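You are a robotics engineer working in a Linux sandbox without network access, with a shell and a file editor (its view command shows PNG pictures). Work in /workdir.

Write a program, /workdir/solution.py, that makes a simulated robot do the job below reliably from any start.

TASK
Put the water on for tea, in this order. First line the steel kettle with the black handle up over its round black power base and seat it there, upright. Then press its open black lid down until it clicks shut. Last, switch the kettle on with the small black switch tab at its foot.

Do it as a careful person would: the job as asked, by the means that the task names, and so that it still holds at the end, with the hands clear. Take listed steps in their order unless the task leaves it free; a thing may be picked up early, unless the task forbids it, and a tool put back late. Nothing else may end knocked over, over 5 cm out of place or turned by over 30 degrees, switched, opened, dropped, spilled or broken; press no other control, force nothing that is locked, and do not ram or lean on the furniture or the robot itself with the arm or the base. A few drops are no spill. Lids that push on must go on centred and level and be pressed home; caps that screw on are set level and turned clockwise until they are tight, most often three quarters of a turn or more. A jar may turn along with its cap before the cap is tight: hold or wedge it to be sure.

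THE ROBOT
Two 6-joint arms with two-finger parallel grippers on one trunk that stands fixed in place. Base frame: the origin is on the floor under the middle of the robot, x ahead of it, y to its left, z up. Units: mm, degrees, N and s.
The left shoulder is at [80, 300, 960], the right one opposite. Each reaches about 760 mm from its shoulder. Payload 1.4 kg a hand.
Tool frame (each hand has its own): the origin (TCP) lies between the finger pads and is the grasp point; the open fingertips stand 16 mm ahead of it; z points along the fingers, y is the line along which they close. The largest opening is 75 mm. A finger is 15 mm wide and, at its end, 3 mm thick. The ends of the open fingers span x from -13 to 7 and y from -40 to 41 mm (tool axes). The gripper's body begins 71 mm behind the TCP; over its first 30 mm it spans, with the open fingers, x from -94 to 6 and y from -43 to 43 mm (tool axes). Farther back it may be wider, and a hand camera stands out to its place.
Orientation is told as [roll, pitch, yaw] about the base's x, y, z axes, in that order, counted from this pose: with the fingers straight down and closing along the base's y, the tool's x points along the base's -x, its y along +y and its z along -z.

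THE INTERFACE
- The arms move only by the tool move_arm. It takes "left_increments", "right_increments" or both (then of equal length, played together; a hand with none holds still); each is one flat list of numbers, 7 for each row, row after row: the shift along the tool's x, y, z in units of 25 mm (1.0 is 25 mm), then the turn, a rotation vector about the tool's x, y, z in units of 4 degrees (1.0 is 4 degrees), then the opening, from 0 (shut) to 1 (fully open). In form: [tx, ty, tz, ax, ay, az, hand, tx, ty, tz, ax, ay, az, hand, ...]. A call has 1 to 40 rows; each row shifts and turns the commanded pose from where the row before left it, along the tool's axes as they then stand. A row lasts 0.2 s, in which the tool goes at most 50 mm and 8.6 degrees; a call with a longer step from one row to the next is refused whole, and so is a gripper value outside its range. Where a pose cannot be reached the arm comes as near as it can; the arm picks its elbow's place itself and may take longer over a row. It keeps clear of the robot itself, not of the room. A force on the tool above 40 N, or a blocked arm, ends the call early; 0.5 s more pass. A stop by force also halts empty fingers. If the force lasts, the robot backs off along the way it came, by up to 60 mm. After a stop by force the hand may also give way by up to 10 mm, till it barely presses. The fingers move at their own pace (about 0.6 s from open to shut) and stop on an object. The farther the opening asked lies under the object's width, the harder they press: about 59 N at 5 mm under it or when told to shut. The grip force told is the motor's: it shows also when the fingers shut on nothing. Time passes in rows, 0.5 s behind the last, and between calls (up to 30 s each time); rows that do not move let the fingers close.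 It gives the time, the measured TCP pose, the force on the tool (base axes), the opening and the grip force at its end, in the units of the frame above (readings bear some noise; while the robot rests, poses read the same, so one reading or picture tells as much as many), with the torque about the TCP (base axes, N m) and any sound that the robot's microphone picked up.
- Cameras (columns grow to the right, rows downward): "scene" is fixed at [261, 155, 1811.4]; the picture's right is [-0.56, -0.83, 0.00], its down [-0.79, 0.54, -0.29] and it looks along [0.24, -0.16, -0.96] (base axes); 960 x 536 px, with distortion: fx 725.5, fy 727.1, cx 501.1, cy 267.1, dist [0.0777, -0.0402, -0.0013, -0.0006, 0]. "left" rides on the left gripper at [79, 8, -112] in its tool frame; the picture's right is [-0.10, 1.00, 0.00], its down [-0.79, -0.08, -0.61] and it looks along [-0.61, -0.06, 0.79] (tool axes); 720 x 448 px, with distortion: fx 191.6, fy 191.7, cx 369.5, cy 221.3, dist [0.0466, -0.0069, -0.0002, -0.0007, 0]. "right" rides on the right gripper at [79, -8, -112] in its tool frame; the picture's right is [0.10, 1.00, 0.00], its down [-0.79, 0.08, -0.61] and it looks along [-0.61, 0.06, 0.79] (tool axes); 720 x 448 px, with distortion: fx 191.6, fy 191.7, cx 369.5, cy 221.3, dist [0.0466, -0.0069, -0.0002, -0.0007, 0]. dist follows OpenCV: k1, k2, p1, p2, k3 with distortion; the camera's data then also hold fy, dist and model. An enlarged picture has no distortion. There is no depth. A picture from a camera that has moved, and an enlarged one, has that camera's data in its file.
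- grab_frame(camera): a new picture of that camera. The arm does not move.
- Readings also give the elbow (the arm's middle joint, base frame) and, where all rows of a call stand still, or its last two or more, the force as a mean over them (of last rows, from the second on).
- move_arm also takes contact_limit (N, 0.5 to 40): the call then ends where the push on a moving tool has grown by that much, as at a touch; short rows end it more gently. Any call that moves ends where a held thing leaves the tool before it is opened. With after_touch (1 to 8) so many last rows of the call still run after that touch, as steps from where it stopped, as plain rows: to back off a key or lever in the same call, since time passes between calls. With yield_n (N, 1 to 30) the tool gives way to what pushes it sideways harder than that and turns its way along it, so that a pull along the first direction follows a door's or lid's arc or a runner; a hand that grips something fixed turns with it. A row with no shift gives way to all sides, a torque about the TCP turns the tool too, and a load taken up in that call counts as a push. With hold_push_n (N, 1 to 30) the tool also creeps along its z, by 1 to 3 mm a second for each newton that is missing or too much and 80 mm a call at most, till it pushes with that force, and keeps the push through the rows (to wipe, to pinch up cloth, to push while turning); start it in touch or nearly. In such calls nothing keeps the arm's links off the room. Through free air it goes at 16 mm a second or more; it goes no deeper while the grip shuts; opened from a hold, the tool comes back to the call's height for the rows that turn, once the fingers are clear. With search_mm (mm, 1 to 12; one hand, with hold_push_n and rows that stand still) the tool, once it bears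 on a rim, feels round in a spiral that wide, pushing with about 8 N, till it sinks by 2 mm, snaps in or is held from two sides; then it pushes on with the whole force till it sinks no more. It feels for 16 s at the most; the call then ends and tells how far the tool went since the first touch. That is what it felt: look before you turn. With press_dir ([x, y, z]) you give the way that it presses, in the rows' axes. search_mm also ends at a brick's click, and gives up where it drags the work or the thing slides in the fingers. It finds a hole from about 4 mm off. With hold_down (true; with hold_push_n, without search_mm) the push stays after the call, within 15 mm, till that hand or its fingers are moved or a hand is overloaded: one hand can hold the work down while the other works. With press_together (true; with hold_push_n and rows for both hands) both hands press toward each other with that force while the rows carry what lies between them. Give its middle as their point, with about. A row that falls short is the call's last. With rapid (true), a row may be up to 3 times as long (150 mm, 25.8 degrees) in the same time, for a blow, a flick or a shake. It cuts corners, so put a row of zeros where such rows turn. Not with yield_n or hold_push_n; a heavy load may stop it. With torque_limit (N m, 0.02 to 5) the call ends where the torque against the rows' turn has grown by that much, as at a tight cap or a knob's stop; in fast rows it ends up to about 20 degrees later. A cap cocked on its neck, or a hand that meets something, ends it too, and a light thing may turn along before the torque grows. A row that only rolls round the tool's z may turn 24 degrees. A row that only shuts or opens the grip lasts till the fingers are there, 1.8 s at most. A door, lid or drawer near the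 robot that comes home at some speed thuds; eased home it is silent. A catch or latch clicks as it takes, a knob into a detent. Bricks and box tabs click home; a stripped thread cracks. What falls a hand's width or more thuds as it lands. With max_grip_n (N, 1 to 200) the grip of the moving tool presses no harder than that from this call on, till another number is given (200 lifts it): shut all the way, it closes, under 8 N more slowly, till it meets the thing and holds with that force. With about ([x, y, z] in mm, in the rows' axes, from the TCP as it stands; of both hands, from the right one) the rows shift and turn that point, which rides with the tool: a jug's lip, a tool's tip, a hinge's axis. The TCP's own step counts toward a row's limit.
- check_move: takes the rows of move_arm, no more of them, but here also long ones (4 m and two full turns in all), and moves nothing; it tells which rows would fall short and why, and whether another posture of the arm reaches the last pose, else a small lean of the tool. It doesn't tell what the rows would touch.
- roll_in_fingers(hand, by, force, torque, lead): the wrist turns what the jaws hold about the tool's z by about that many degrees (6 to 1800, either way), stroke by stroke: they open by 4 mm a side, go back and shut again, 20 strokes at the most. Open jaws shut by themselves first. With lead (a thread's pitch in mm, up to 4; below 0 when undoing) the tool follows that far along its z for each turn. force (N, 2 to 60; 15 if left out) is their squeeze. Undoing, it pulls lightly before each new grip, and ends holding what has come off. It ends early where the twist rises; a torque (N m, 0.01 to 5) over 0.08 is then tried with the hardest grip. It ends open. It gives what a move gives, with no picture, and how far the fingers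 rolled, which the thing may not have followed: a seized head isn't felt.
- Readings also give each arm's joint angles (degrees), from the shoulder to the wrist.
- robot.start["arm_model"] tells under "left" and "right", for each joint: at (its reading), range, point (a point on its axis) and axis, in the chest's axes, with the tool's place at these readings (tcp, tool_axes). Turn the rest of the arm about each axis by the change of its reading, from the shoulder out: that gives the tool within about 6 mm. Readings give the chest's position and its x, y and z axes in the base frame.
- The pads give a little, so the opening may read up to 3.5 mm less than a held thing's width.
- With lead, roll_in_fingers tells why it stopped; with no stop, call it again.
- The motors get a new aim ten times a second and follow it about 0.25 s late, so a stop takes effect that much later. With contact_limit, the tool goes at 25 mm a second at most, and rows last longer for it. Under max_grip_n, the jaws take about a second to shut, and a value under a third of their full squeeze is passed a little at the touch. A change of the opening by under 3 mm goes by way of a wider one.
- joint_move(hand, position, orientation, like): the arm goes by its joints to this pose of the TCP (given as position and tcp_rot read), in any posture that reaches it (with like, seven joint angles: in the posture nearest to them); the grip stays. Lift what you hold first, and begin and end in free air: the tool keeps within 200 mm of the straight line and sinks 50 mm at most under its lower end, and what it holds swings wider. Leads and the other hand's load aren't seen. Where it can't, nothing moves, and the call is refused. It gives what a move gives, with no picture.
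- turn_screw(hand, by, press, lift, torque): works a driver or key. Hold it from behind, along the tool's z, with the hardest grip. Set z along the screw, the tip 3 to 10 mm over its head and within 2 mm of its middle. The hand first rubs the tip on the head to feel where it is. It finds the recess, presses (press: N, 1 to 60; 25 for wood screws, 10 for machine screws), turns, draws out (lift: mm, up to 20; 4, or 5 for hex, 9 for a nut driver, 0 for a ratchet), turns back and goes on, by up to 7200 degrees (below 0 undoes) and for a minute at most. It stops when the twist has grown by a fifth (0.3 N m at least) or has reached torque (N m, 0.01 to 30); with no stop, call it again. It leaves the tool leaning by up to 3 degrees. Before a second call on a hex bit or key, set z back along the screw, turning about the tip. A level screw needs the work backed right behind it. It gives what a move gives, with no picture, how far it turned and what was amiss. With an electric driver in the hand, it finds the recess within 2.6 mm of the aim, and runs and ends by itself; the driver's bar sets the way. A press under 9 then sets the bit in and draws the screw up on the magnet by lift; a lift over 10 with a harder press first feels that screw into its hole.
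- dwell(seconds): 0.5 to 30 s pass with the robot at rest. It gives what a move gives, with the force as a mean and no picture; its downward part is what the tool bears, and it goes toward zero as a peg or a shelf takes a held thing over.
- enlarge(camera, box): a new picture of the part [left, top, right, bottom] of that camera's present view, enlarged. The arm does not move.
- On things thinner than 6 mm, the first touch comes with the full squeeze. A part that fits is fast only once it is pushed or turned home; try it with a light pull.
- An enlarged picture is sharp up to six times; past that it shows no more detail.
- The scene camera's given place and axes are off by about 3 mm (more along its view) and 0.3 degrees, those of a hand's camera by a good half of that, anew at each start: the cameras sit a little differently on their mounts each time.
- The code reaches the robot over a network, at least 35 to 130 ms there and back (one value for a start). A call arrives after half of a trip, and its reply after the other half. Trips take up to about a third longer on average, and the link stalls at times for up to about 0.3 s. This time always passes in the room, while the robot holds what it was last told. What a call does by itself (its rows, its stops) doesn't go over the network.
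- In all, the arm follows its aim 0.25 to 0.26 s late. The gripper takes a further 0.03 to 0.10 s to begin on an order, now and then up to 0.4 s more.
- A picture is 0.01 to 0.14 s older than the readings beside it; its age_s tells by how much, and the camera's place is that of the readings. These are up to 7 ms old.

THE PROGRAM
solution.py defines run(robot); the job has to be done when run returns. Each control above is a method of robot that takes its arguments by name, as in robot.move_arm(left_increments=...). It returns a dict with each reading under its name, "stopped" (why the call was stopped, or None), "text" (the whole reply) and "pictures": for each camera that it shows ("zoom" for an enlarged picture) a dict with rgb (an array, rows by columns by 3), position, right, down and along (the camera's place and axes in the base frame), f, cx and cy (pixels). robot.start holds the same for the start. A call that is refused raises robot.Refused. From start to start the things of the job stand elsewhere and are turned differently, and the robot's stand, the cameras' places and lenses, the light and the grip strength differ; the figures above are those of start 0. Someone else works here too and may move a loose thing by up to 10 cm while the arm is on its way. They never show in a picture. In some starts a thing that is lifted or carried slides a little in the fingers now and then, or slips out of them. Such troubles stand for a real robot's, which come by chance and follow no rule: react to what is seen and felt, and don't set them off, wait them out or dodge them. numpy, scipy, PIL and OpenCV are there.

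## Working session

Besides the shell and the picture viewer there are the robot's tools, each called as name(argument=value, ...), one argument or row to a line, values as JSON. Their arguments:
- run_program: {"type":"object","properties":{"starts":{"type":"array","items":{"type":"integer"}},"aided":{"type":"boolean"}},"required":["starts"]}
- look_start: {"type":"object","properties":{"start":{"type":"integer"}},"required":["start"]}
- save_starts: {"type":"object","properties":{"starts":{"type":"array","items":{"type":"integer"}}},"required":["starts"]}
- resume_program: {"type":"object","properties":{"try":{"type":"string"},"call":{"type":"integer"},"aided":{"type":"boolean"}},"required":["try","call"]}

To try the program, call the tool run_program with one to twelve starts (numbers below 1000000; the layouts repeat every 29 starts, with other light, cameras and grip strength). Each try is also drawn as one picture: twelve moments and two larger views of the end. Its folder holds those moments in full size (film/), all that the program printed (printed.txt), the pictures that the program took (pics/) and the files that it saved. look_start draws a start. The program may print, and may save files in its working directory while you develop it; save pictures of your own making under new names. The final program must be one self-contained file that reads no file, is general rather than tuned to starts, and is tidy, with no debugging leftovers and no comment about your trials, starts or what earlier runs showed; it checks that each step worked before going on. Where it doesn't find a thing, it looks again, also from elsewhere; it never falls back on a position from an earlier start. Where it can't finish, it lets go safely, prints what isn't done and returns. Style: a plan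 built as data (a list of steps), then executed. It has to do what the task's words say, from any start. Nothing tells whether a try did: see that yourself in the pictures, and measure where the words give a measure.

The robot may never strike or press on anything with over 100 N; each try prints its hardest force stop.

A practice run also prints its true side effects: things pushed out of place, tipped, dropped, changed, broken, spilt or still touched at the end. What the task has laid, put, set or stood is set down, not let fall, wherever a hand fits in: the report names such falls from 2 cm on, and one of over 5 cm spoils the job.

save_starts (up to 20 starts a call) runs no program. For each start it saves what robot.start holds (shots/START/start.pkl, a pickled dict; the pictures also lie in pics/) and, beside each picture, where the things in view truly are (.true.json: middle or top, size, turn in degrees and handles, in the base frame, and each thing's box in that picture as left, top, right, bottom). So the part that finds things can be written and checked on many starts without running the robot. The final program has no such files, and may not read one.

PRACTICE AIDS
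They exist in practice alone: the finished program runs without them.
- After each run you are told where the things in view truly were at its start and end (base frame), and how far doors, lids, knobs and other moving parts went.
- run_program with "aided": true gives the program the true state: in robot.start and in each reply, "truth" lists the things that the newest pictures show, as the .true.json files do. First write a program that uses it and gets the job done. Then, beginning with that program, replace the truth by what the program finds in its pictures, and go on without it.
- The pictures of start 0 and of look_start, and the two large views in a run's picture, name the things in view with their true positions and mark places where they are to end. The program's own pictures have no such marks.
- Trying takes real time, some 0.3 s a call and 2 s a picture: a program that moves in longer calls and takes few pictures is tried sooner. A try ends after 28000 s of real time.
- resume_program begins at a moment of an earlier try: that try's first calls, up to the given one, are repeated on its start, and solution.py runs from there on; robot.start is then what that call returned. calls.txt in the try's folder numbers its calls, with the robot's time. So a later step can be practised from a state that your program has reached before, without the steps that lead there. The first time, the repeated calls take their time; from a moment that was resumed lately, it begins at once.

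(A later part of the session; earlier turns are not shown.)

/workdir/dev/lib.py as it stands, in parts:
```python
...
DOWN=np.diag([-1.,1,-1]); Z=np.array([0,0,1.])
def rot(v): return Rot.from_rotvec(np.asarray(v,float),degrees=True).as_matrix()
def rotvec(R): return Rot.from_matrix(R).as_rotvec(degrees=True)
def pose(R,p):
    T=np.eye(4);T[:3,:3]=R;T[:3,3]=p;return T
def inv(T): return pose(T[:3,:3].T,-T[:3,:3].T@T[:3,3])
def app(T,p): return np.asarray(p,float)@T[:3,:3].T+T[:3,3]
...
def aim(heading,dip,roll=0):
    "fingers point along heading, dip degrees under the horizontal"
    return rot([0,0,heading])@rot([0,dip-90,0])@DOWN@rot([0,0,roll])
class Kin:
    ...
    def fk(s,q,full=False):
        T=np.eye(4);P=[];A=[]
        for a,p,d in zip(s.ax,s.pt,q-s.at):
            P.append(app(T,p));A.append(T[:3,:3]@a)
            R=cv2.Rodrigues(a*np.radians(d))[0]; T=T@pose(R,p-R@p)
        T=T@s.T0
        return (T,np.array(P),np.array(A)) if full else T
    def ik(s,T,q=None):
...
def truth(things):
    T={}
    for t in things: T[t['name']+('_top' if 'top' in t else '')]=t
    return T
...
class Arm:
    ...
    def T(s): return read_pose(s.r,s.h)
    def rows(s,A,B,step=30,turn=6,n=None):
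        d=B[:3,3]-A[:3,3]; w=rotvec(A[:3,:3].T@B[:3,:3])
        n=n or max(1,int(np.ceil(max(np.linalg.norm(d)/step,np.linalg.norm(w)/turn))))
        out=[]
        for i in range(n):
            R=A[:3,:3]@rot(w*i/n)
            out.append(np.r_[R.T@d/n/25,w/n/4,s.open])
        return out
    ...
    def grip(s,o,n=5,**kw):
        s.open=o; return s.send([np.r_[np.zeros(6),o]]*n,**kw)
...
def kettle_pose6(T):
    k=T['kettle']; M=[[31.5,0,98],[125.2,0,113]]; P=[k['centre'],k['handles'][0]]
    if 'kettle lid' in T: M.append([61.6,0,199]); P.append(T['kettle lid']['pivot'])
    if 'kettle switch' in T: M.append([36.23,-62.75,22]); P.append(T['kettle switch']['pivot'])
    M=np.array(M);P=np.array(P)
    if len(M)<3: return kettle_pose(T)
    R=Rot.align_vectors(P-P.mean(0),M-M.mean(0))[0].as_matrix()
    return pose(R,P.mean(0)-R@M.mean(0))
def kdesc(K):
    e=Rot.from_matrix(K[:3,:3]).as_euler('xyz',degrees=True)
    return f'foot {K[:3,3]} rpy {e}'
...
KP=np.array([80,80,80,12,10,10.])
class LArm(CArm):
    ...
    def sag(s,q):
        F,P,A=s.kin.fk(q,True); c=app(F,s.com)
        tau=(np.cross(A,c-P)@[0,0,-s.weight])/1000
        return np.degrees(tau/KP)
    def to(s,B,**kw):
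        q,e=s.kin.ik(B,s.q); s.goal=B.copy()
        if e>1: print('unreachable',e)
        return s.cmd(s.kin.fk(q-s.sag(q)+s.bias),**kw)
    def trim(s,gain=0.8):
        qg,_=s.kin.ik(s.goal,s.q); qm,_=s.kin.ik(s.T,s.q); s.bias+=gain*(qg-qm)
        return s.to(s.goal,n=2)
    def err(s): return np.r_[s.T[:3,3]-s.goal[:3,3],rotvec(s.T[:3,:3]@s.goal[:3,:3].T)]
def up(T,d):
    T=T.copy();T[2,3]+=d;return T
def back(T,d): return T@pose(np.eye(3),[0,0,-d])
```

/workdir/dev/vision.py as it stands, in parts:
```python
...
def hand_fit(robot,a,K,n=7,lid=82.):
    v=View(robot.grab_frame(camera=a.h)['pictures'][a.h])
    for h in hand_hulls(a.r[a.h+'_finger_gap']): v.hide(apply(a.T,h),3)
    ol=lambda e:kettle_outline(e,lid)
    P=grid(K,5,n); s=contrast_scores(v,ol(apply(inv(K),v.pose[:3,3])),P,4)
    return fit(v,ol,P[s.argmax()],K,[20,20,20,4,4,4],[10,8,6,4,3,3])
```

resume_program(
  try="009_start1",
  call=22,
  aided=true,
)

```text
start 1: the program ran to its end; ended at 89 s after 46 calls; force stops 0; side effects: kettle is still touched; picture: runs/013_start1/film.png
truly, at the start (base frame, mm): kettle middle [494.0, -86.0, 858.0], turned -135.0 degrees; kettle base top [718.0, 118.0, 777.0], turned 172.0 degrees; kettle lid middle [479.0, -102.0, 1016.0], turned to 81.8 degrees (shut 0.0, open 82.0); kettle switch middle [409.0, -35.0, 782.0], turned to 0.0 degrees (shut 0.0, open 14.0); gym card middle [612.0, -216.0, 761.0], turned -130.0 degrees; library card middle [665.0, -269.0, 761.0], turned -135.0 degrees; kettle base middle [718.0, 118.0, 771.0], turned -98.0 degrees; old drive middle [799.0, -389.0, 765.0], turned -50.0 degrees
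truly, at the end (base frame, mm): kettle middle [487.0, -74.0, 858.0], turned -126.0 degrees; kettle base top [718.0, 118.0, 777.0], turned 172.0 degrees; kettle lid middle [475.0, -94.0, 1017.0], turned to 81.8 degrees (shut 0.0, open 82.0); kettle switch middle [395.0, -36.0, 783.0], turned to 0.0 degrees (shut 0.0, open 14.0); gym card middle [612.0, -216.0, 761.0], turned -130.0 degrees; library card middle [665.0, -269.0, 761.0], turned -135.0 degrees; card shredder middle [834.0, -156.0, 860.0], turned -45.0 degrees; card shredder power button middle [822.0, -252.0, 930.0], slid to -0.0 (shut 0.0, open 2.0); kettle base middle [718.0, 118.0, 771.0], turned -98.0 degrees; old drive middle [799.0, -389.0, 765.0], turned -50.0 degrees
truly, parts that move: kettle lid turns from 0 (shut) to 82 (open) degrees: 81.8 at the start, 81.8 to 82 on the way, 81.8 at the end; kettle switch turns from 0 (shut) to 14 (open) degrees: 0 at the start, 0 to 0 on the way, 0 at the end; card shredder power button slides from 0 (shut) to 2 (open) mm: -0 at the start, -0 to -0 on the way, -0 at the end
lift dq [ -0.   -5.4  -3.5 -11.7  -0.1  -1.5] moved [ 0.  -3.7  0.4  2.   0.8 -1.4] z 783.4
n1+0 dq [ -0.   -5.   -3.4 -12.3  -0.   -1.5] moved [ 0.   0.  -0.1  0.2  0.1  0.1] z 783.5
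n1+0 BLOCKED dq [ -0.   -4.6  -3.3 -12.7  -0.1  -1.4]
sync [-1.6  4.4 -1.2] None
lift dq [  0.   -5.6  -3.7 -11.3  -0.1  -1.5] moved [-0.2 -2.6 -0.2  0.5 -0.2 -1.7] z 783.7
n1+3 dq [ -0.   -5.1  -3.4 -11.9  -0.2  -1.5] moved [ 0.1 -0.  -0.   0.   0.1  0. ] z 784.8
n1+3 dq [ -0.   -4.7  -3.2 -12.5  -0.2  -1.5] moved [0. 0. 0. 0. 0. 0.] z 785.0
n1+3 dq [ -0.   -4.3  -3.1 -13.   -0.2  -1.5] moved [-0.  0. -0. -0.  0.  0.] z 785.0
n1+3 dq [  0.   -3.9  -2.9 -13.4  -0.1  -1.4] moved [-0.   0.1 -0.1 -0.2 -0.  -0.1] z 786.0
n1+3 dq [  0.   -3.5  -2.9 -13.6  -0.2  -1.4] moved [-0.   0.  -0.  -0.3  0.1 -0. ] z 786.4
n1+3 dq [ -0.   -3.5  -2.8 -13.6  -0.2  -1.4] moved [ 0.   0.4 -0.  -0.6  0.  -0. ] z 784.6
n1+3 dq [  0.   -3.4  -2.8 -13.5  -0.2  -1.4] moved [-0.   0.3  0.1 -0.6 -0.  -0. ] z 782.8
sync [-0.6  4.1 -1.2] None
lift dq [  0.   -5.2  -3.7 -12.   -0.   -1.6] moved [-0.2 -3.3  0.2  1.2 -0.7 -1.4] z 783.8
n2+0 dq [  0.   -4.9  -3.6 -12.3  -0.1  -1.4] moved [-0.   0.  -0.  -0.  -0.  -0.1] z 784.0
n2+0 dq [  0.   -4.5  -3.4 -12.9  -0.1  -1.4] moved [-0.  0.  0. -0. -0. -0.] z 784.9
n2+0 BLOCKED dq [  0.   -4.   -3.3 -13.5  -0.1  -1.4]
sync [-1.3  5.6 -1.3] None
lift dq [ -0.1  -5.5  -3.3 -11.5  -0.5  -1.9] moved [-0.1 -2.7 -0.6  0.5 -0.3 -1.6] z 787.1
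n5+0 dq [ -0.1  -5.1  -3.2 -12.   -0.5  -1.9] moved [-0.1  0.   0.  -0.  -0.1 -0. ] z 787.1
n5+0 dq [ -0.   -4.6  -3.  -12.6  -0.5  -1.9] moved [-0.  0. -0.  0. -0. -0.] z 787.0
n5+0 dq [ -0.   -4.2  -3.  -13.1  -0.4  -1.9] moved [-0.  0.  0. -0. -0. -0.] z 786.7
n5+0 dq [ -0.   -3.8  -2.8 -13.7  -0.5  -1.9] moved [ 0.   0.1 -0.  -0.   0.1  0. ] z 786.7
n5+0 dq [  0.   -3.3  -2.8 -14.   -0.5  -1.8] moved [-0.   0.   0.  -0.2 -0.1 -0.1] z 787.5
n5+0 dq [  0.   -3.1  -2.7 -13.9  -0.4  -1.8] moved [-0.   0.2  0.  -0.7 -0.1 -0. ] z 787.3
n5+0 dq [  0.   -3.2  -2.6 -13.9  -0.5  -1.9] moved [-0.   0.6 -0.1 -0.7  0.1 -0. ] z 784.8
sync [ 0.2  4.8 -0.9] None
```

```bash
cd /workdir; cat > solution.py <<'E'
import sys; sys.path.insert(0,'/workdir/dev')
from lib import *
from vision import *
import lib
lib.KP[3]=10
def run(robot):
    h='left'
    st=pickle.load(open('/workdir/shots/1/start.pkl','rb')); robot.start['arm_model']=st['arm_model']
    log=pickle.load(open('/workdir/runs/009_start1/log.pkl','rb'))
    a=LArm(robot,h); a.kin=Kin(st,h); a.C=log[-9][0].copy(); a.open=0
    g=pose(aim(125,0,-90),[91,0,180]); a.com=app(inv(g),[5,0,80]); G=a.T.copy(); r0=dict(a.r)
    def kk(): return kettle_pose6(truth(a.r['truth']))
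    def jm(B):
        e=Rot.from_matrix(B[:3,:3]@DOWN).as_euler('xyz',degrees=True)
        a.r=robot.joint_move(hand=h,position=[float(x) for x in B[:3,3]],orientation=[float(x) for x in e]); a.C=B.copy(); return a.r
    def mv(tag,B,n,joint=False,**kw):
        q0=a.kin.ik(a.T,a.q)[0]; t0=a.r['time_s']
        if joint: r=jm(B)
        else: a.r=r=robot.move_arm(left_increments=[float(x) for x in np.ravel(a.rows(a.C,B,n=n))],**kw); a.C=B
        qc,_=a.kin.ik(a.C,a.q); qm,_=a.kin.ik(a.T,a.q)
        print(tag,(r['stopped'] or '')[:60],'dq',qc-qm,'z',kk()[2,3].round(1),'dt',round(r['time_s']-t0,1),'Fz',r['left_force'][2])
        return r['stopped']
    def lift():
        a.weight=12.5; q,e=a.kin.ik(up(G,15),a.q); return mv('lift',a.kin.fk(q-a.sag(q)),4)
    for tag,kw in (('joint',dict(joint=True)),('yield',dict(yield_n=30))):
        if not lift():
            for i in range(6):
                a.r=robot.dwell(seconds=1)
                try:
                    if mv(tag,up(a.C,-3),2,**kw): break
                except robot.Refused as e: print(e); break
        jm(G)
E
```

```text
(no output)
```

resume_program(
  try="009_start1",
  call=22,
  aided=true,
)

```text
start 1: the program ran to its end; ended at 46 s after 18 calls; force stops 0; side effects: kettle is still touched; picture: runs/014_start1/film.png
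truly, at the start (base frame, mm): kettle middle [494.0, -86.0, 858.0], turned -135.0 degrees; kettle base top [718.0, 118.0, 777.0], turned 172.0 degrees; kettle lid middle [479.0, -102.0, 1016.0], turned to 81.8 degrees (shut 0.0, open 82.0); kettle switch middle [409.0, -35.0, 782.0], turned to 0.0 degrees (shut 0.0, open 14.0); gym card middle [612.0, -216.0, 761.0], turned -130.0 degrees; library card middle [665.0, -269.0, 761.0], turned -135.0 degrees; kettle base middle [718.0, 118.0, 771.0], turned -98.0 degrees; old drive middle [799.0, -389.0, 765.0], turned -50.0 degrees
truly, at the end (base frame, mm): kettle middle [490.0, -77.0, 858.0], turned -130.0 degrees; kettle base top [718.0, 118.0, 777.0], turned 172.0 degrees; kettle lid middle [476.0, -94.0, 1016.0], turned to 81.8 degrees (shut 0.0, open 82.0); kettle switch middle [400.0, -33.0, 782.0], turned to 0.0 degrees (shut 0.0, open 14.0); gym card middle [612.0, -216.0, 761.0], turned -130.0 degrees; library card middle [665.0, -269.0, 761.0], turned -135.0 degrees; card shredder middle [834.0, -156.0, 860.0], turned -45.0 degrees; card shredder power button middle [822.0, -252.0, 930.0], slid to -0.0 (shut 0.0, open 2.0); kettle base middle [718.0, 118.0, 771.0], turned -98.0 degrees; old drive middle [799.0, -389.0, 765.0], turned -50.0 degrees
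truly, parts that move: kettle lid turns from 0 (shut) to 82 (open) degrees: 81.8 at the start, 81.8 to 82 on the way, 81.8 at the end; kettle switch turns from 0 (shut) to 14 (open) degrees: 0 at the start, 0 to 0 on the way, 0 at the end; card shredder power button slides from 0 (shut) to 2 (open) mm: -0 at the start, -0 to -0 on the way, -0 at the end
lift  dq [ -0.1  -5.5  -3.3 -11.8  -0.   -1.2] z 772.8 dt 1.4 Fz -16.2
joint  dq [ -0.1  -5.1  -3.2 -12.4  -0.2  -1.2] z 772.6 dt 0.8 Fz -13.2
joint  dq [ -0.   -4.7  -3.2 -13.   -0.1  -1.2] z 772.8 dt 0.8 Fz -11.7
joint  dq [ -0.1  -4.2  -3.1 -13.5  -0.2  -1.2] z 772.8 dt 0.8 Fz -9.6
joint  dq [ -0.1  -3.8  -2.9 -13.9  -0.2  -1.2] z 773.4 dt 0.8 Fz -9.7
joint  dq [ -0.   -3.4  -2.9 -14.3  -0.2  -1.2] z 773.7 dt 0.8 Fz -8.9
joint  dq [  0.   -3.3  -2.8 -14.2  -0.1  -1.2] z 772.1 dt 0.7 Fz -6.7
lift  dq [ -0.1  -5.4  -3.4 -12.2  -0.4  -1.8] z 772.2 dt 1.4 Fz -16.8
yield stopped in row 2 (left hand): the arm was blocked; the comma dq [ -0.1  -5.3  -3.5 -15.4  -1.   -2.6] z 760.4 dt 1.4 Fz -0.5
```

```bash
cd /workdir; cat > solution.py <<'E'
import sys; sys.path.insert(0,'/workdir/dev')
from lib import *
from vision import *
import lib
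lib.KP[3]=10
class JArm(LArm):
    def cmd(s,B,**kw):
        e=Rot.from_matrix(B[:3,:3]@DOWN).as_euler('xyz',degrees=True)
        s.r=s.robot.joint_move(hand=s.h,position=[float(x) for x in B[:3,3]],orientation=[float(x) for x in e]); s.C=B.copy()
        s.log.append((s.C.copy(),{k:v for k,v in s.r.items() if k!='pictures'}))
        if s.r['stopped']: print('STOP',s.r['stopped'])
        return s.r
def between(A,B,t): return pose(A[:3,:3]@rot(t*rotvec(A[:3,:3].T@B[:3,:3])),A[:3,3]+t*(B[:3,3]-A[:3,3]))
def run(robot):
    h='left'
    st=pickle.load(open('/workdir/shots/1/start.pkl','rb')); robot.start['arm_model']=st['arm_model']
    log=pickle.load(open('/workdir/runs/009_start1/log.pkl','rb'))
    a=JArm(robot,h); a.kin=Kin(st,h); a.C=log[-9][0].copy(); a.open=0
    g=pose(aim(125,0,-90),[91,0,180]); a.com=app(inv(g),[5,0,80]); G=a.T.copy()
    def kk(): return kettle_pose6(truth(a.r['truth']))
    def say(tag):
        qc,_=a.kin.ik(a.C,a.q); qm,_=a.kin.ik(a.T,a.q)
        print(tag,'t',a.r['time_s'],kdesc(kk()),'dq',qc-qm,'err',a.err()[:3])
    a.weight=11.5; a.to(G); robot.dwell(seconds=2)
    for i in range(3): a.cmd(up(a.C,-2)); say('tiny')
    K0=kk(); a.weight=12.5; K1=up(K0,45)
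    def goto(K): a.to(K@inv(kk())@a.T)
    a.to(up(G,20)); say('lift'); goto(K1); say('lift')
    B=pose(rot([0,0,212]),[718,118,805])
    for t in np.linspace(0,1,7)[1:]:
        qg,_=a.kin.ik(a.goal,a.q); qm,_=a.kin.ik(a.T,a.q); a.bias+=.5*(qg-qm)
        goto(between(K1,B,t)); say('carry')
    pics=[]
    for dz in (0,-10,-10):
        qg,_=a.kin.ik(a.goal,a.q); qm,_=a.kin.ik(a.T,a.q); a.bias+=.8*(qg-qm)
        goto(up(B,dz)); say('hover')
    robot.grab_frame(camera='scene'); robot.grab_frame(camera='left'); print(a.q)
    pickle.dump(dict(log=a.log,bias=a.bias,goal=a.goal),open('log.pkl','wb'))
E
```

```text
(no output)
```

resume_program(
  try="009_start1",
  call=22,
  aided=true,
)

```text
start 1: the program ran to its end; ended at 39 s after 18 calls; force stops 0; side effects: kettle is still touched; picture: runs/015_start1/film.png
truly, at the start (base frame, mm): kettle middle [494.0, -86.0, 858.0], turned -135.0 degrees; kettle base top [718.0, 118.0, 777.0], turned 172.0 degrees; kettle lid middle [479.0, -102.0, 1016.0], turned to 81.8 degrees (shut 0.0, open 82.0); kettle switch middle [409.0, -35.0, 782.0], turned to 0.0 degrees (shut 0.0, open 14.0); gym card middle [612.0, -216.0, 761.0], turned -130.0 degrees; library card middle [665.0, -269.0, 761.0], turned -135.0 degrees; kettle base middle [718.0, 118.0, 771.0], turned -98.0 degrees; old drive middle [799.0, -389.0, 765.0], turned -50.0 degrees
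truly, at the end (base frame, mm): kettle middle [691.0, 102.0, 890.0], turned -148.0 degrees; kettle lid middle [674.0, 89.0, 1049.0], turned to 81.8 degrees (shut 0.0, open 82.0); kettle switch middle [620.0, 171.0, 815.0], turned to 0.0 degrees (shut 0.0, open 14.0); kettle base middle [718.0, 118.0, 771.0], turned -98.0 degrees; gym card middle [612.0, -216.0, 761.0], turned -130.0 degrees; library card middle [665.0, -269.0, 761.0], turned -135.0 degrees; card shredder middle [834.0, -156.0, 860.0], turned -45.0 degrees; card shredder plug middle [981.0, -9.0, 890.0], turned -45.0 degrees; card shredder cord middle [928.0, -70.0, 813.0]; old drive middle [799.0, -389.0, 765.0], turned -50.0 degrees
truly, parts that move: kettle lid turns from 0 (shut) to 82 (open) degrees: 81.8 at the start, 81.8 to 82 on the way, 81.8 at the end; kettle switch turns from 0 (shut) to 14 (open) degrees: 0 at the start, 0 to 0 on the way, 0 at the end; card shredder power button slides from 0 (shut) to 2 (open) mm: -0 at the start, -0 to -0 on the way, -0 at the end
tiny t 28.5 foot [517.  -59.9 761.4] rpy [  -0.6    0.9 -134.6] dq [  0.   -4.   -2.8 -12.7   0.4  -1.2] err [0.6 1.  1.4]
tiny t 29.3 foot [517.  -59.9 761.4] rpy [  -0.6    0.9 -134.6] dq [  0.   -3.7  -2.8 -13.    0.4  -1.2] err [0.6 1.1 1.3]
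tiny t 30.0 foot [517.  -59.9 761.4] rpy [  -0.6    0.9 -134.6] dq [  0.   -3.4  -2.8 -13.3   0.4  -1.2] err [0.6 1.1 1.3]
lift t 30.9 foot [523.6 -57.9 778.7] rpy [  -0.2    4.  -135.7] dq [  0.1  -5.7  -3.  -12.9   0.3  -1.1] err [ 1.6  1.7 -5.8]
lift t 31.7 foot [517.1 -51.5 802.3] rpy [  -1.9    2.4 -134.3] dq [ -0.   -5.4  -3.9 -11.7   0.6  -0.6] err [ 0.2  3.6 -5.6]
carry t 32.6 foot [558.1 -24.5 811.7] rpy [  -0.4    1.8 -135.2] dq [  0.2  -5.6  -2.8 -14.2   0.1  -0.8] err [4.5 0.6 3.5]
carry t 33.4 foot [587.6  -3.2 809.7] rpy [  -0.1    1.3 -139.1] dq [  0.1  -6.   -2.7 -16.    0.1  -0.9] err [ 1.7 -2.2  2.1]
carry t 34.3 foot [619.7  29.  809.8] rpy [   0.1    1.3 -141.2] dq [  0.1  -6.   -3.1 -16.9  -0.2  -0.7] err [ 0.9 -0.   3.1]
carry t 35.1 foot [652.8  57.4 820. ] rpy [   1.1    1.  -143.6] dq [  0.   -5.   -4.2 -16.8  -0.4  -0.7] err [-2.6  0.8 12.7]
carry t 36.0 foot [688.2  84.6 827. ] rpy [   1.9    1.7 -145.5] dq [  0.   -4.1  -4.3 -17.2  -0.1  -0.8] err [-2.2 -1.  19.7]
carry t 36.9 foot [718.  115.4 813.4] rpy [   0.5    0.5 -148.7] dq [ -0.   -4.2  -4.8 -17.5  -0.4  -1. ] err [-2.1 -0.5  8.9]
hover t 37.7 foot [718.  116.9 806.8] rpy [  -0.1    0.3 -148.4] dq [  0.   -4.2  -4.6 -17.8   0.1  -0.8] err [-0.6 -0.6  2.3]
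hover t 38.5 foot [715.5 118.  790.6] rpy [  -0.6   -0.6 -148.3] dq [  0.   -4.4  -4.3 -18.8   0.1  -0.5] err [ 0.4 -0.4 -3.9]
hover t 39.2 foot [717.5 119.1 792.3] rpy [  -0.5   -0.  -148.1] dq [  0.1  -4.6  -4.2 -18.8   0.1  -0.7] err [ 0.2  0.2 -2.5]
[ 15.7  47.2  95.8 -48.4  84.3  84.6]
```

```bash
cd /workdir; ls runs/015_start1/pics | tail -n 6; python3 - <<'E'
import cv2,glob,numpy as np
s=sorted(glob.glob('/workdir/runs/015_start1/pics/*scene.png'))[-1]; l=sorted(glob.glob('/workdir/runs/015_start1/pics/*left.png'))[-1]
a=cv2.imread(s); b=cv2.imread(l)
g=lambda im:(255*(im/255.)**.6).astype(np.uint8)
a=cv2.resize(a[130:400,200:560],None,fx=3,fy=3,interpolation=cv2.INTER_CUBIC); b=cv2.resize(b,None,fx=1.5,fy=1.5,interpolation=cv2.INTER_CUBIC)
cv2.imwrite('/workdir/view/a.png',np.vstack([g(a),g(b)]))
E
```

```text
047_scene.json
047_scene.png
048_left.json
048_left.png
```

View /workdir/view/a.png

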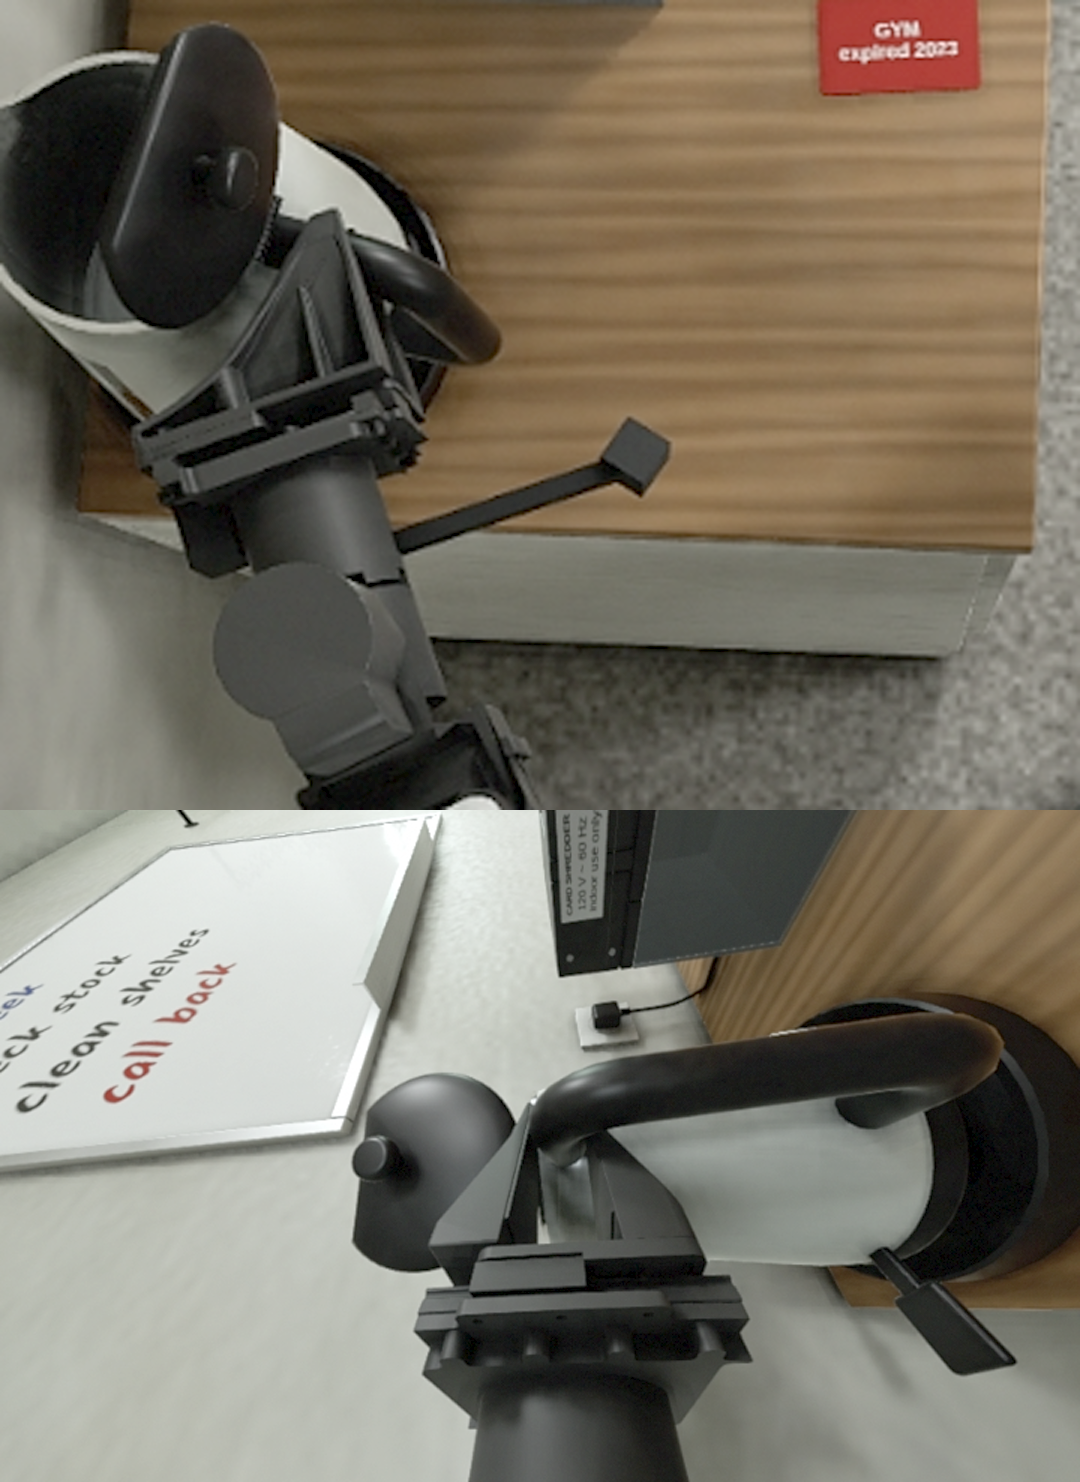

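```bash
cd /workdir; tail -n 3 runs/015_start1/calls.txt; cat >> dev/lib.py <<'E'
class JArm(LArm):
    def cmd(s,B,rows=False,**kw):
        if rows: return LArm.cmd(s,B,**kw)
        e=Rot.from_matrix(B[:3,:3]@DOWN).as_euler('xyz',degrees=True)
        s.r=s.robot.joint_move(hand=s.h,position=[float(x) for x in B[:3,3]],orientation=[float(x) for x in e]); s.C=B.copy()
        s.log.append((s.C.copy(),{k:v for k,v in s.r.items() if k!='pictures'}))
        if s.r['stopped']: print('STOP',s.r['stopped'])
        return s.r
def between(A,B,t): return pose(A[:3,:3]@rot(t*rotvec(A[:3,:3].T@B[:3,:3])),A[:3,3]+t*(B[:3,3]-A[:3,3]))
def extra(r): return [l for l in r['text'].split('\n') if not l.startswith(('left','right','chest','time_s','stops so'))]
E
cat > solution.py <<'E'
import sys; sys.path.insert(0,'/workdir/dev')
from lib import *
from vision import *
import lib
lib.KP[3]=10
def run(robot):
    h='left'
    st=pickle.load(open('/workdir/shots/1/start.pkl','rb')); robot.start['arm_model']=st['arm_model']
    L=pickle.load(open('/workdir/runs/015_start1/log.pkl','rb'))
    a=JArm(robot,h); a.kin=Kin(st,h); a.C=L['log'][-1][0].copy(); a.open=0; a.bias=L['bias']; a.goal=L['goal']; a.weight=12.5
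    a.r=robot.dwell(seconds=.5)
    g=pose(aim(125,0,-90),[91,0,180]); a.com=app(inv(g),[5,0,80])
    def kk(): return kettle_pose6(truth(a.r['truth']))
    def say(tag):
        T=truth(a.r['truth'])
        print(tag,'t',a.r['time_s'],kdesc(kk()),'err',a.err()[:3],'lid',T['kettle lid'].get('value',T['kettle lid']) if tag=='x' else '',extra(a.r))
    print([ {k:v for k,v in t.items() if k!='box'} for t in a.r['truth'] if t['name'] in('kettle lid','kettle switch')])
    G=up(a.goal,-20); a.to(G); say('down')
    b=a.bias.copy()
    for f in (.66,.33,0):
        a.weight=12.5*f; a.bias=b*f; a.to(G); say('unload')
    a.to(a.T); say('relax')
    a.grip(.8); say('open')
    K,i=hand_fit(robot,a,a.T@inv(g),3); print('seen',(inv(K)@a.T)[:3,3],i['share'])
    a.to(K@back(g,40),rows=True); a.to(K@back(g,100),rows=True); say('back')
    a.grip(0)
    R=aim(165,25,-90)
    def tip(u,z): return pose(R,[u,0,z])@pose(np.eye(3),[0,0,-16])
    a.to(up(a.T,110)); a.to(K@tip(125,292)); a.trim(); say('pre')
    K,i=hand_fit(robot,a,K,5); print('seen',(inv(K)@a.T)[:3,3],i)
    a.to(K@tip(105,292)); a.trim()
    K,i=hand_fit(robot,a,K,2); print('seen',(inv(K)@a.T)[:3,3],i['share'])
    robot.grab_frame(camera='scene')
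    pickle.dump(dict(log=a.log,bias=a.bias,goal=a.goal,K=K),open('log.pkl','wb'))
E
```

```text
38 39.2 s joint_move
39 39.3 s grab_frame
40 39.5 s grab_frame
```

resume_program(
  try="015_start1",
  call=40,
  aided=true,
)

```text
start 1: the program ran to its end; ended at 57 s after 19 calls; force stops 0; side effects: none; picture: runs/016_start1/film.png
truly, at the start (base frame, mm): kettle middle [494.0, -86.0, 858.0], turned -135.0 degrees; kettle base top [718.0, 118.0, 777.0], turned 172.0 degrees; kettle lid middle [479.0, -102.0, 1016.0], turned to 81.8 degrees (shut 0.0, open 82.0); kettle switch middle [409.0, -35.0, 782.0], turned to 0.0 degrees (shut 0.0, open 14.0); gym card middle [612.0, -216.0, 761.0], turned -130.0 degrees; library card middle [665.0, -269.0, 761.0], turned -135.0 degrees; kettle base middle [718.0, 118.0, 771.0], turned -98.0 degrees; old drive middle [799.0, -389.0, 765.0], turned -50.0 degrees
truly, at the end (base frame, mm): kettle middle [689.0, 102.0, 874.0], turned -147.0 degrees; kettle lid middle [671.0, 90.0, 1032.0], turned to 81.8 degrees (shut 0.0, open 82.0); kettle switch middle [617.0, 171.0, 798.0], turned to 0.0 degrees (shut 0.0, open 14.0); gym card middle [612.0, -216.0, 761.0], turned -130.0 degrees; library card middle [665.0, -269.0, 761.0], turned -135.0 degrees; kettle base middle [718.0, 118.0, 771.0], turned -98.0 degrees; card shredder middle [834.0, -156.0, 860.0], turned -45.0 degrees; card shredder plug middle [981.0, -9.0, 890.0], turned -45.0 degrees; old drive middle [799.0, -389.0, 765.0], turned -50.0 degrees; card shredder cord middle [928.0, -70.0, 813.0]
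truly, parts that move: kettle lid turns from 0 (shut) to 82 (open) degrees: 81.8 at the start, 81.7 to 81.9 on the way, 81.8 at the end; kettle switch turns from 0 (shut) to 14 (open) degrees: 0 at the start, 0 to 0 on the way, 0 at the end; card shredder power button slides from 0 (shut) to 2 (open) mm: -0 at the start, -0 to -0 on the way, -0 at the end
[{'name': 'kettle lid', 'centre': [681.0, 92.0, 1048.0], 'handles': [[664.0, 81.0, 1069.0]], 'moves': 'turns', 'axis': [0.54, -0.84, -0.02], 'pivot': [670.0, 88.0, 991.0], 'now': 81.8, 'shut_open': [0.0, 82.0]}, {'name': 'kettle switch', 'centre': [613.0, 171.0, 817.0], 'handles': [[609.0, 173.0, 821.0]], 'moves': 'turns', 'axis': [-0.45, -0.89, 0.03], 'pivot': [648.0, 153.0, 815.0], 'now': 0.0, 'shut_open': [0.0, 14.0]}]
down t 41.4 foot [715.4 118.8 778.9] rpy [  -0.5   -2.1 -147.1] err [1.5 0.8 6.1] lid  []
unload t 42.2 foot [715.6 119.  779. ] rpy [  -0.6   -1.7 -147.1] err [1.1 0.1 4.4] lid  []
unload t 43.0 foot [715.7 118.9 777.8] rpy [  -0.9   -1.5 -147.4] err [ 0.1 -0.9  1.7] lid  []
unload t 43.8 foot [716.1 119.3 777.6] rpy [  -0.8   -1.1 -146.9] err [-1.  -1.2  0. ] lid  []
relax t 44.6 foot [715.9 120.  777.5] rpy [  -1.    -0.6 -147.1] err [-1.  -0.5 -1.5] lid  []
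open t 46.4 foot [716.2 119.4 776.1] rpy [  -0.     0.1 -147.5] err [-0.7 -0.1 -1.9] lid  []
seen [ 87.4   3.2 181.8] 0.6538461538461539
back t 49.5 foot [716.2 119.4 776.1] rpy [  -0.     0.1 -147.5] err [ 0.6 -0.9 -6.7] lid  []
pre t 54.6 foot [716.2 119.4 776.1] rpy [  -0.     0.1 -147.5] err [-0.6 -1.1  1.2] lid  []
seen [137.8  13.9 292.7] {'share': np.float64(0.7602739726027398), 'count': 111, 'spread': array([0.5, 0.5, 0.7, 0.2, 0.3, 0.2]), 'parts': {np.str_('band'): (16, 16), np.str_('foot'): (2, 13), np.str_('handle'): (36, 55), np.str_('lid'): (21, 22), np.str_('side'): (24, 28), np.str_('switch'): (12, 12)}}
seen [118.6  -0.2 300.9] 0.7916666666666666
```

```bash
cd /workdir; tail -n 1 runs/016_start1/calls.txt; cat > solution.py <<'E'
import sys; sys.path.insert(0,'/workdir/dev')
from lib import *
from vision import *
import lib
lib.KP[3]=10
def run(robot):
    h='left'
    st=pickle.load(open('/workdir/shots/1/start.pkl','rb')); robot.start['arm_model']=st['arm_model']
    L=pickle.load(open('/workdir/runs/016_start1/log.pkl','rb'))
    a=JArm(robot,h); a.kin=Kin(st,h); a.C=L['log'][-1][0].copy(); a.open=0; a.bias=L['bias']; a.goal=L['goal']; K=L['K']
    a.r=robot.dwell(seconds=.5); a.com=np.array([0,0,16.])
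    def kk(): return kettle_pose6(truth(a.r['truth']))
    def say(tag):
        T=truth(a.r['truth'])
        print(tag,'t',a.r['time_s'],'tip',app(inv(K)@a.T,[0,0,16]),'F',a.r['left_force'],'lid',T['kettle lid']['now'],'sw',T['kettle switch']['now'],kk()[:3,3],extra(a.r))
    R=aim(165,25,-90)
    def tip(u,z): return pose(R,[u,0,z])@pose(np.eye(3),[0,0,-16])
    for u,z in ((80,292),(55,290),(25,286),(5,276),(-12,262),(-25,246),(-32,230),(-32,220)):
        a.to(K@tip(u,z),rows=True,step=8); say(f'{u},{z}')
        if u in (25,-25): robot.grab_frame(camera='left'); robot.grab_frame(camera='scene')
    robot.grab_frame(camera='left')
    for F in (2,4,6,8,10,13,16):
        a.weight=-F; a.to(a.goal,rows=True,n=3); say(f'F{F}')
        if a.r['stopped'] or truth(a.r['truth'])['kettle lid']['now']<.5: break
    robot.grab_frame(camera='left')
    a.weight=0; a.to(a.goal); say('off'); a.to(K@tip(-10,270)); say('up'); a.to(K@tip(90,300)); say('back')
    robot.grab_frame(camera='left'); robot.grab_frame(camera='scene')
    pickle.dump(dict(log=a.log,bias=a.bias,goal=a.goal,K=K),open('log.pkl','wb'))
E
```

```text
59 57.3 s grab_frame
```

resume_program(
  try="016_start1",
  call=59,
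  aided=true,
)

```text
start 1: the program ran to its end; ended at 73 s after 21 calls; force stops 0; side effects: none; picture: runs/017_start1/film.png
truly, at the start (base frame, mm): kettle middle [494.0, -86.0, 858.0], turned -135.0 degrees; kettle base top [718.0, 118.0, 777.0], turned 172.0 degrees; kettle lid middle [479.0, -102.0, 1016.0], turned to 81.8 degrees (shut 0.0, open 82.0); kettle switch middle [409.0, -35.0, 782.0], turned to 0.0 degrees (shut 0.0, open 14.0); gym card middle [612.0, -216.0, 761.0], turned -130.0 degrees; library card middle [665.0, -269.0, 761.0], turned -135.0 degrees; kettle base middle [718.0, 118.0, 771.0], turned -98.0 degrees; old drive middle [799.0, -389.0, 765.0], turned -50.0 degrees
truly, at the end (base frame, mm): kettle middle [690.0, 102.0, 874.0], turned -147.0 degrees; kettle lid middle [714.0, 117.0, 975.0], turned to -0.0 degrees (shut 0.0, open 82.0); kettle switch middle [617.0, 171.0, 798.0], turned to 0.0 degrees (shut 0.0, open 14.0); gym card middle [612.0, -216.0, 761.0], turned -130.0 degrees; library card middle [665.0, -269.0, 761.0], turned -135.0 degrees; kettle base middle [718.0, 118.0, 771.0], turned -98.0 degrees; card shredder middle [834.0, -156.0, 860.0], turned -45.0 degrees; card shredder plug middle [981.0, -9.0, 890.0], turned -45.0 degrees; card shredder cord middle [928.0, -70.0, 813.0]; old drive middle [799.0, -389.0, 765.0], turned -50.0 degrees
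truly, parts that move: kettle lid turns from 0 (shut) to 82 (open) degrees: 81.8 at the start, -0 to 82 on the way, -0 at the end; kettle switch turns from 0 (shut) to 14 (open) degrees: 0 at the start, 0 to 0 on the way, 0 at the end
80,292 t 59.6 tip [ 83.1  -5.5 304.8] F [-8.8, 4.9, -3.0] lid 82.0 sw 0.0 [716.6 118.8 776.1] []
55,290 t 61.0 tip [ 58.5  -4.6 302.1] F [-10.6, 5.3, -4.3] lid 82.0 sw 0.0 [716.6 118.8 776.1] []
25,286 t 62.4 tip [ 28.4  -5.4 299.5] F [-9.2, 4.6, -3.7] lid 81.7 sw 0.0 [716.6 118.8 776.1] []
5,276 t 63.7 tip [  8.7  -4.4 294.3] F [-11.1, 4.6, -3.3] lid 74.7 sw 0.0 [716.6 118.8 776.1] []
-12,262 t 64.9 tip [ -9.5  -4.1 288. ] F [-3.4, 0.8, 0.9] lid 20.9 sw 0.0 [716.6 118.8 776.1] []
-25,246 t 66.1 tip [-22.3  -3.9 265.2] F [4.4, -3.4, 2.0] lid -0.0 sw 0.0 [716.6 118.8 776.1] ['heard: click']
-32,230 t 67.4 tip [-30.5  -3.3 251.9] F [-1.2, -0.6, 1.7] lid -0.0 sw 0.0 [716.6 118.8 776.1] []
-32,220 t 68.4 tip [-30.1  -2.6 241.2] F [0.9, -0.4, 1.6] lid -0.0 sw 0.0 [716.6 118.8 776.1] []
F2 t 69.7 tip [-27.5  -2.4 225.2] F [4.2, -1.6, 2.5] lid -0.0 sw 0.0 [716.6 118.8 776.1] []
off t 70.5 tip [-29.2  -1.7 229.1] F [-0.3, 0.2, 0.8] lid -0.0 sw 0.0 [716.6 118.8 776.1] []
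up t 71.4 tip [-11.9  -0.7 267.2] F [5.1, -0.5, -1.7] lid -0.0 sw 0.0 [716.6 118.8 776.1] []
back t 72.4 tip [ 90.5   1.4 309.3] F [2.5, -0.8, 0.0] lid -0.0 sw 0.0 [716.6 118.8 776.1] []
```

```bash
cd /workdir; ls runs/017_start1/pics | tail -n 14 | grep png; python3 - <<'E'
import cv2,glob,numpy as np
S=sorted(glob.glob('/workdir/runs/017_start1/pics/*scene.png'))[-3:]; L=sorted(glob.glob('/workdir/runs/017_start1/pics/*left.png'))[-5:]
g=lambda im:(255*(im/255.)**.6).astype(np.uint8)
s=[cv2.resize(cv2.imread(p)[110:370,150:430],(420,390),interpolation=cv2.INTER_CUBIC) for p in S]
l=[cv2.resize(cv2.imread(p)[60:400,200:566],(420,390),interpolation=cv2.INTER_CUBIC) for p in (L[0],L[1],L[4])]
cv2.imwrite('/workdir/view/a.png',g(np.vstack([np.hstack(s),np.hstack(l)])))
E
```

```text
080_scene.png
084_left.png
085_scene.png
088_left.png
090_left.png
095_left.png
096_scene.png
```

View /workdir/view/a.png

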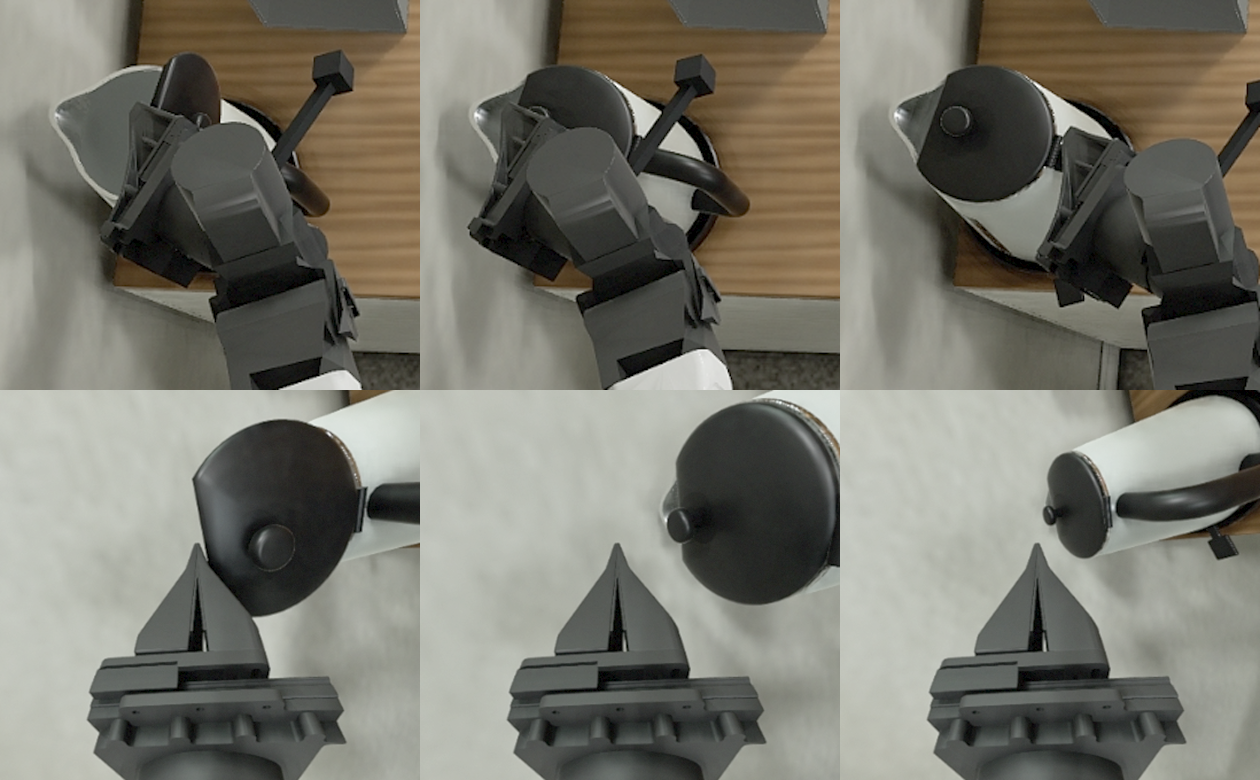

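```bash
cd /workdir; tail -n 1 runs/017_start1/calls.txt; cat > solution.py <<'E'
import sys; sys.path.insert(0,'/workdir/dev')
from lib import *
from vision import *
import lib
lib.KP[3]=10
def run(robot):
    h='left'
    st=pickle.load(open('/workdir/shots/1/start.pkl','rb')); robot.start['arm_model']=st['arm_model']
    L=pickle.load(open('/workdir/runs/017_start1/log.pkl','rb'))
    a=JArm(robot,h); a.kin=Kin(st,h); a.C=L['log'][-1][0].copy(); a.open=0; a.goal=L['goal']; K=L['K']
    a.r=robot.dwell(seconds=.5); a.com=np.array([0,0,16.])
    def kk(): return kettle_pose6(truth(a.r['truth']))
    S=pose(rot([0,0,-60]),[0,0,0])
    def say(tag):
        T=truth(a.r['truth'])
        print(tag,'t',a.r['time_s'],'tip',app(inv(K@S)@a.T,[0,0,16]),'F',a.r['left_force'],'lid',T['kettle lid']['now'],'sw',T['kettle switch']['now'],kk()[:3,3],extra(a.r))
    R=aim(185,55,0)
    def tip(r,z): return S@pose(R,[r,0,z])@pose(np.eye(3),[0,0,-16])
    a.to(K@pose(aim(165,25,-90),[190,-60,300])); say('clear')
    a.to(K@tip(190,200)); say('turn')
    a.to(K@tip(140,100)); a.trim(); say('over')
    K,i=hand_fit(robot,a,K,6,lid=0); print(i); say('seen')
    a.to(K@tip(118,55)); a.trim()
    K,i=hand_fit(robot,a,K,2,lid=0); print(i); say('seen')
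    a.to(K@tip(115,36)); a.trim()
    K,i=hand_fit(robot,a,K,2,lid=0); print(i); say('seen')
    for z in (30,25,20,15,10):
        a.to(K@tip(115,z),rows=True,n=2); say(z)
        if truth(a.r['truth'])['kettle switch']['now']>13: break
    else:
      for F in (2,4,6,8,10,13):
        a.weight=-F; a.to(a.goal,rows=True,n=3); say(f'F{F}')
        if a.r['stopped'] or truth(a.r['truth'])['kettle switch']['now']>13: break
    robot.grab_frame(camera='left')
    a.weight=0; a.to(K@tip(120,70)); say('up')
    robot.grab_frame(camera='left'); robot.grab_frame(camera='scene')
    a.r=robot.dwell(seconds=10); say('wait')
    pickle.dump(dict(log=a.log,bias=a.bias,goal=a.goal,K=K),open('log.pkl','wb'))
E
```

```text
80 72.6 s grab_frame
```

resume_program(
  try="017_start1",
  call=80,
  aided=true,
)

```text
start 1: the program ran to its end; ended at 98 s after 21 calls; force stops 0; side effects: none; picture: runs/018_start1/film.png
truly, at the start (base frame, mm): kettle middle [494.0, -86.0, 858.0], turned -135.0 degrees; kettle base top [718.0, 118.0, 777.0], turned 172.0 degrees; kettle lid middle [479.0, -102.0, 1016.0], turned to 81.8 degrees (shut 0.0, open 82.0); kettle switch middle [409.0, -35.0, 782.0], turned to 0.0 degrees (shut 0.0, open 14.0); gym card middle [612.0, -216.0, 761.0], turned -130.0 degrees; library card middle [665.0, -269.0, 761.0], turned -135.0 degrees; kettle base middle [718.0, 118.0, 771.0], turned -98.0 degrees; old drive middle [799.0, -389.0, 765.0], turned -50.0 degrees
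truly, at the end (base frame, mm): kettle middle [690.0, 102.0, 874.0], turned -147.0 degrees; kettle lid middle [714.0, 117.0, 975.0], turned to -0.0 degrees (shut 0.0, open 82.0); kettle switch middle [619.0, 170.0, 789.0], turned to 14.0 degrees (shut 0.0, open 14.0); kettle base middle [718.0, 118.0, 771.0], turned -98.0 degrees; gym card middle [612.0, -216.0, 761.0], turned -130.0 degrees; library card middle [665.0, -269.0, 761.0], turned -135.0 degrees; card shredder cord middle [928.0, -70.0, 813.0]; card shredder middle [834.0, -156.0, 860.0], turned -45.0 degrees; card shredder plug middle [981.0, -9.0, 890.0], turned -45.0 degrees; old drive middle [799.0, -389.0, 765.0], turned -50.0 degrees
truly, parts that move: kettle lid turns from 0 (shut) to 82 (open) degrees: 81.8 at the start, -0 to 82 on the way, -0 at the end; kettle switch turns from 0 (shut) to 14 (open) degrees: 0 at the start, 0 to 14 on the way, 14 at the end
clear t 74.8 tip [133.6 126.3 287.3] F [3.2, -2.5, 1.4] lid -0.0 sw 0.0 [716.6 118.8 776.1] []
turn t 76.3 tip [190.7  -0.5 202.8] F [-9.2, 1.6, -4.6] lid -0.0 sw 0.0 [716.6 118.8 776.1] []
over t 78.0 tip [140.    0.5  96.5] F [1.3, 0.7, 0.2] lid -0.0 sw 0.0 [716.6 118.8 776.1] []
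{'share': np.float64(0.775), 'count': 93, 'spread': array([0.6, 0.6, 0.7, 0.5, 0.6, 0.4]), 'parts': {np.str_('band'): (22, 22), np.str_('foot'): (6, 18), np.str_('gauge'): (10, 10), np.str_('handle'): (33, 43), np.str_('side'): (14, 15), np.str_('switch'): (8, 12)}}
seen t 78.0 tip [150.9  -7.9 102.4] F [1.3, 0.7, 0.2] lid -0.0 sw 0.0 [716.6 118.8 776.1] []
{'share': np.float64(0.7981651376146789), 'count': 87, 'spread': array([0.5, 0.5, 0.5, 0.6, 0.7, 0.4]), 'parts': {np.str_('band'): (22, 22), np.str_('foot'): (14, 18), np.str_('gauge'): (10, 10), np.str_('handle'): (31, 36), np.str_('side'): (6, 11), np.str_('switch'): (4, 12)}}
seen t 80.6 tip [122.6   0.4  56.5] F [-5.5, 1.7, -1.0] lid -0.0 sw 0.0 [716.6 118.8 776.1] []
{'share': np.float64(0.79), 'count': 79, 'spread': array([0.4, 0.5, 0.4, 0.4, 0.6, 0.4]), 'parts': {np.str_('band'): (22, 22), np.str_('foot'): (12, 18), np.str_('gauge'): (8, 8), np.str_('handle'): (26, 32), np.str_('side'): (4, 8), np.str_('switch'): (7, 12)}}
seen t 82.5 tip [117.2   1.5  34.5] F [-0.1, -0.3, 1.8] lid -0.0 sw 0.0 [716.6 118.8 776.1] []
30 t 83.8 tip [115.4   1.2  26.4] F [-2.2, 0.5, 0.9] lid -0.0 sw 0.0 [716.6 118.8 776.1] []
25 t 84.8 tip [115.2   1.2  25.6] F [-0.9, 1.0, 2.6] lid -0.0 sw 0.3 [716.6 118.8 776.1] []
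20 t 85.7 tip [113.5   0.4  24.4] F [0.6, 0.8, 2.3] lid -0.0 sw 1.5 [716.6 118.8 776.1] []
15 t 86.7 tip [113.2   0.9  18.6] F [0.3, 0.6, 2.4] lid -0.0 sw 14.0 [716.6 118.8 776.1] ['heard: click']
up t 87.6 tip [124.    3.4  47.9] F [-0.1, 0.8, -4.3] lid -0.0 sw 14.0 [716.6 118.8 776.1] []
wait t 98.3 tip [122.8   3.4  49.9] F [0.3, 0.2, -2.4] lid -0.0 sw 14.0 [716.6 118.8 776.1] []
```

```bash
cd /workdir; python3 - <<'E'
import cv2,glob,numpy as np
L=sorted(glob.glob('/workdir/runs/018_start1/pics/*left.png'))[-5:]
g=lambda im:(255*(im/255.)**.7).astype(np.uint8)
l=[cv2.resize(cv2.imread(p)[40:360,200:560],(630,560),interpolation=cv2.INTER_CUBIC) for p in (L[0],L[1],L[3],L[4])]
cv2.imwrite('/workdir/view/a.png',g(np.vstack([np.hstack(l[:2]),np.hstack(l[2:])])))
E
```

```text
(no output)
```

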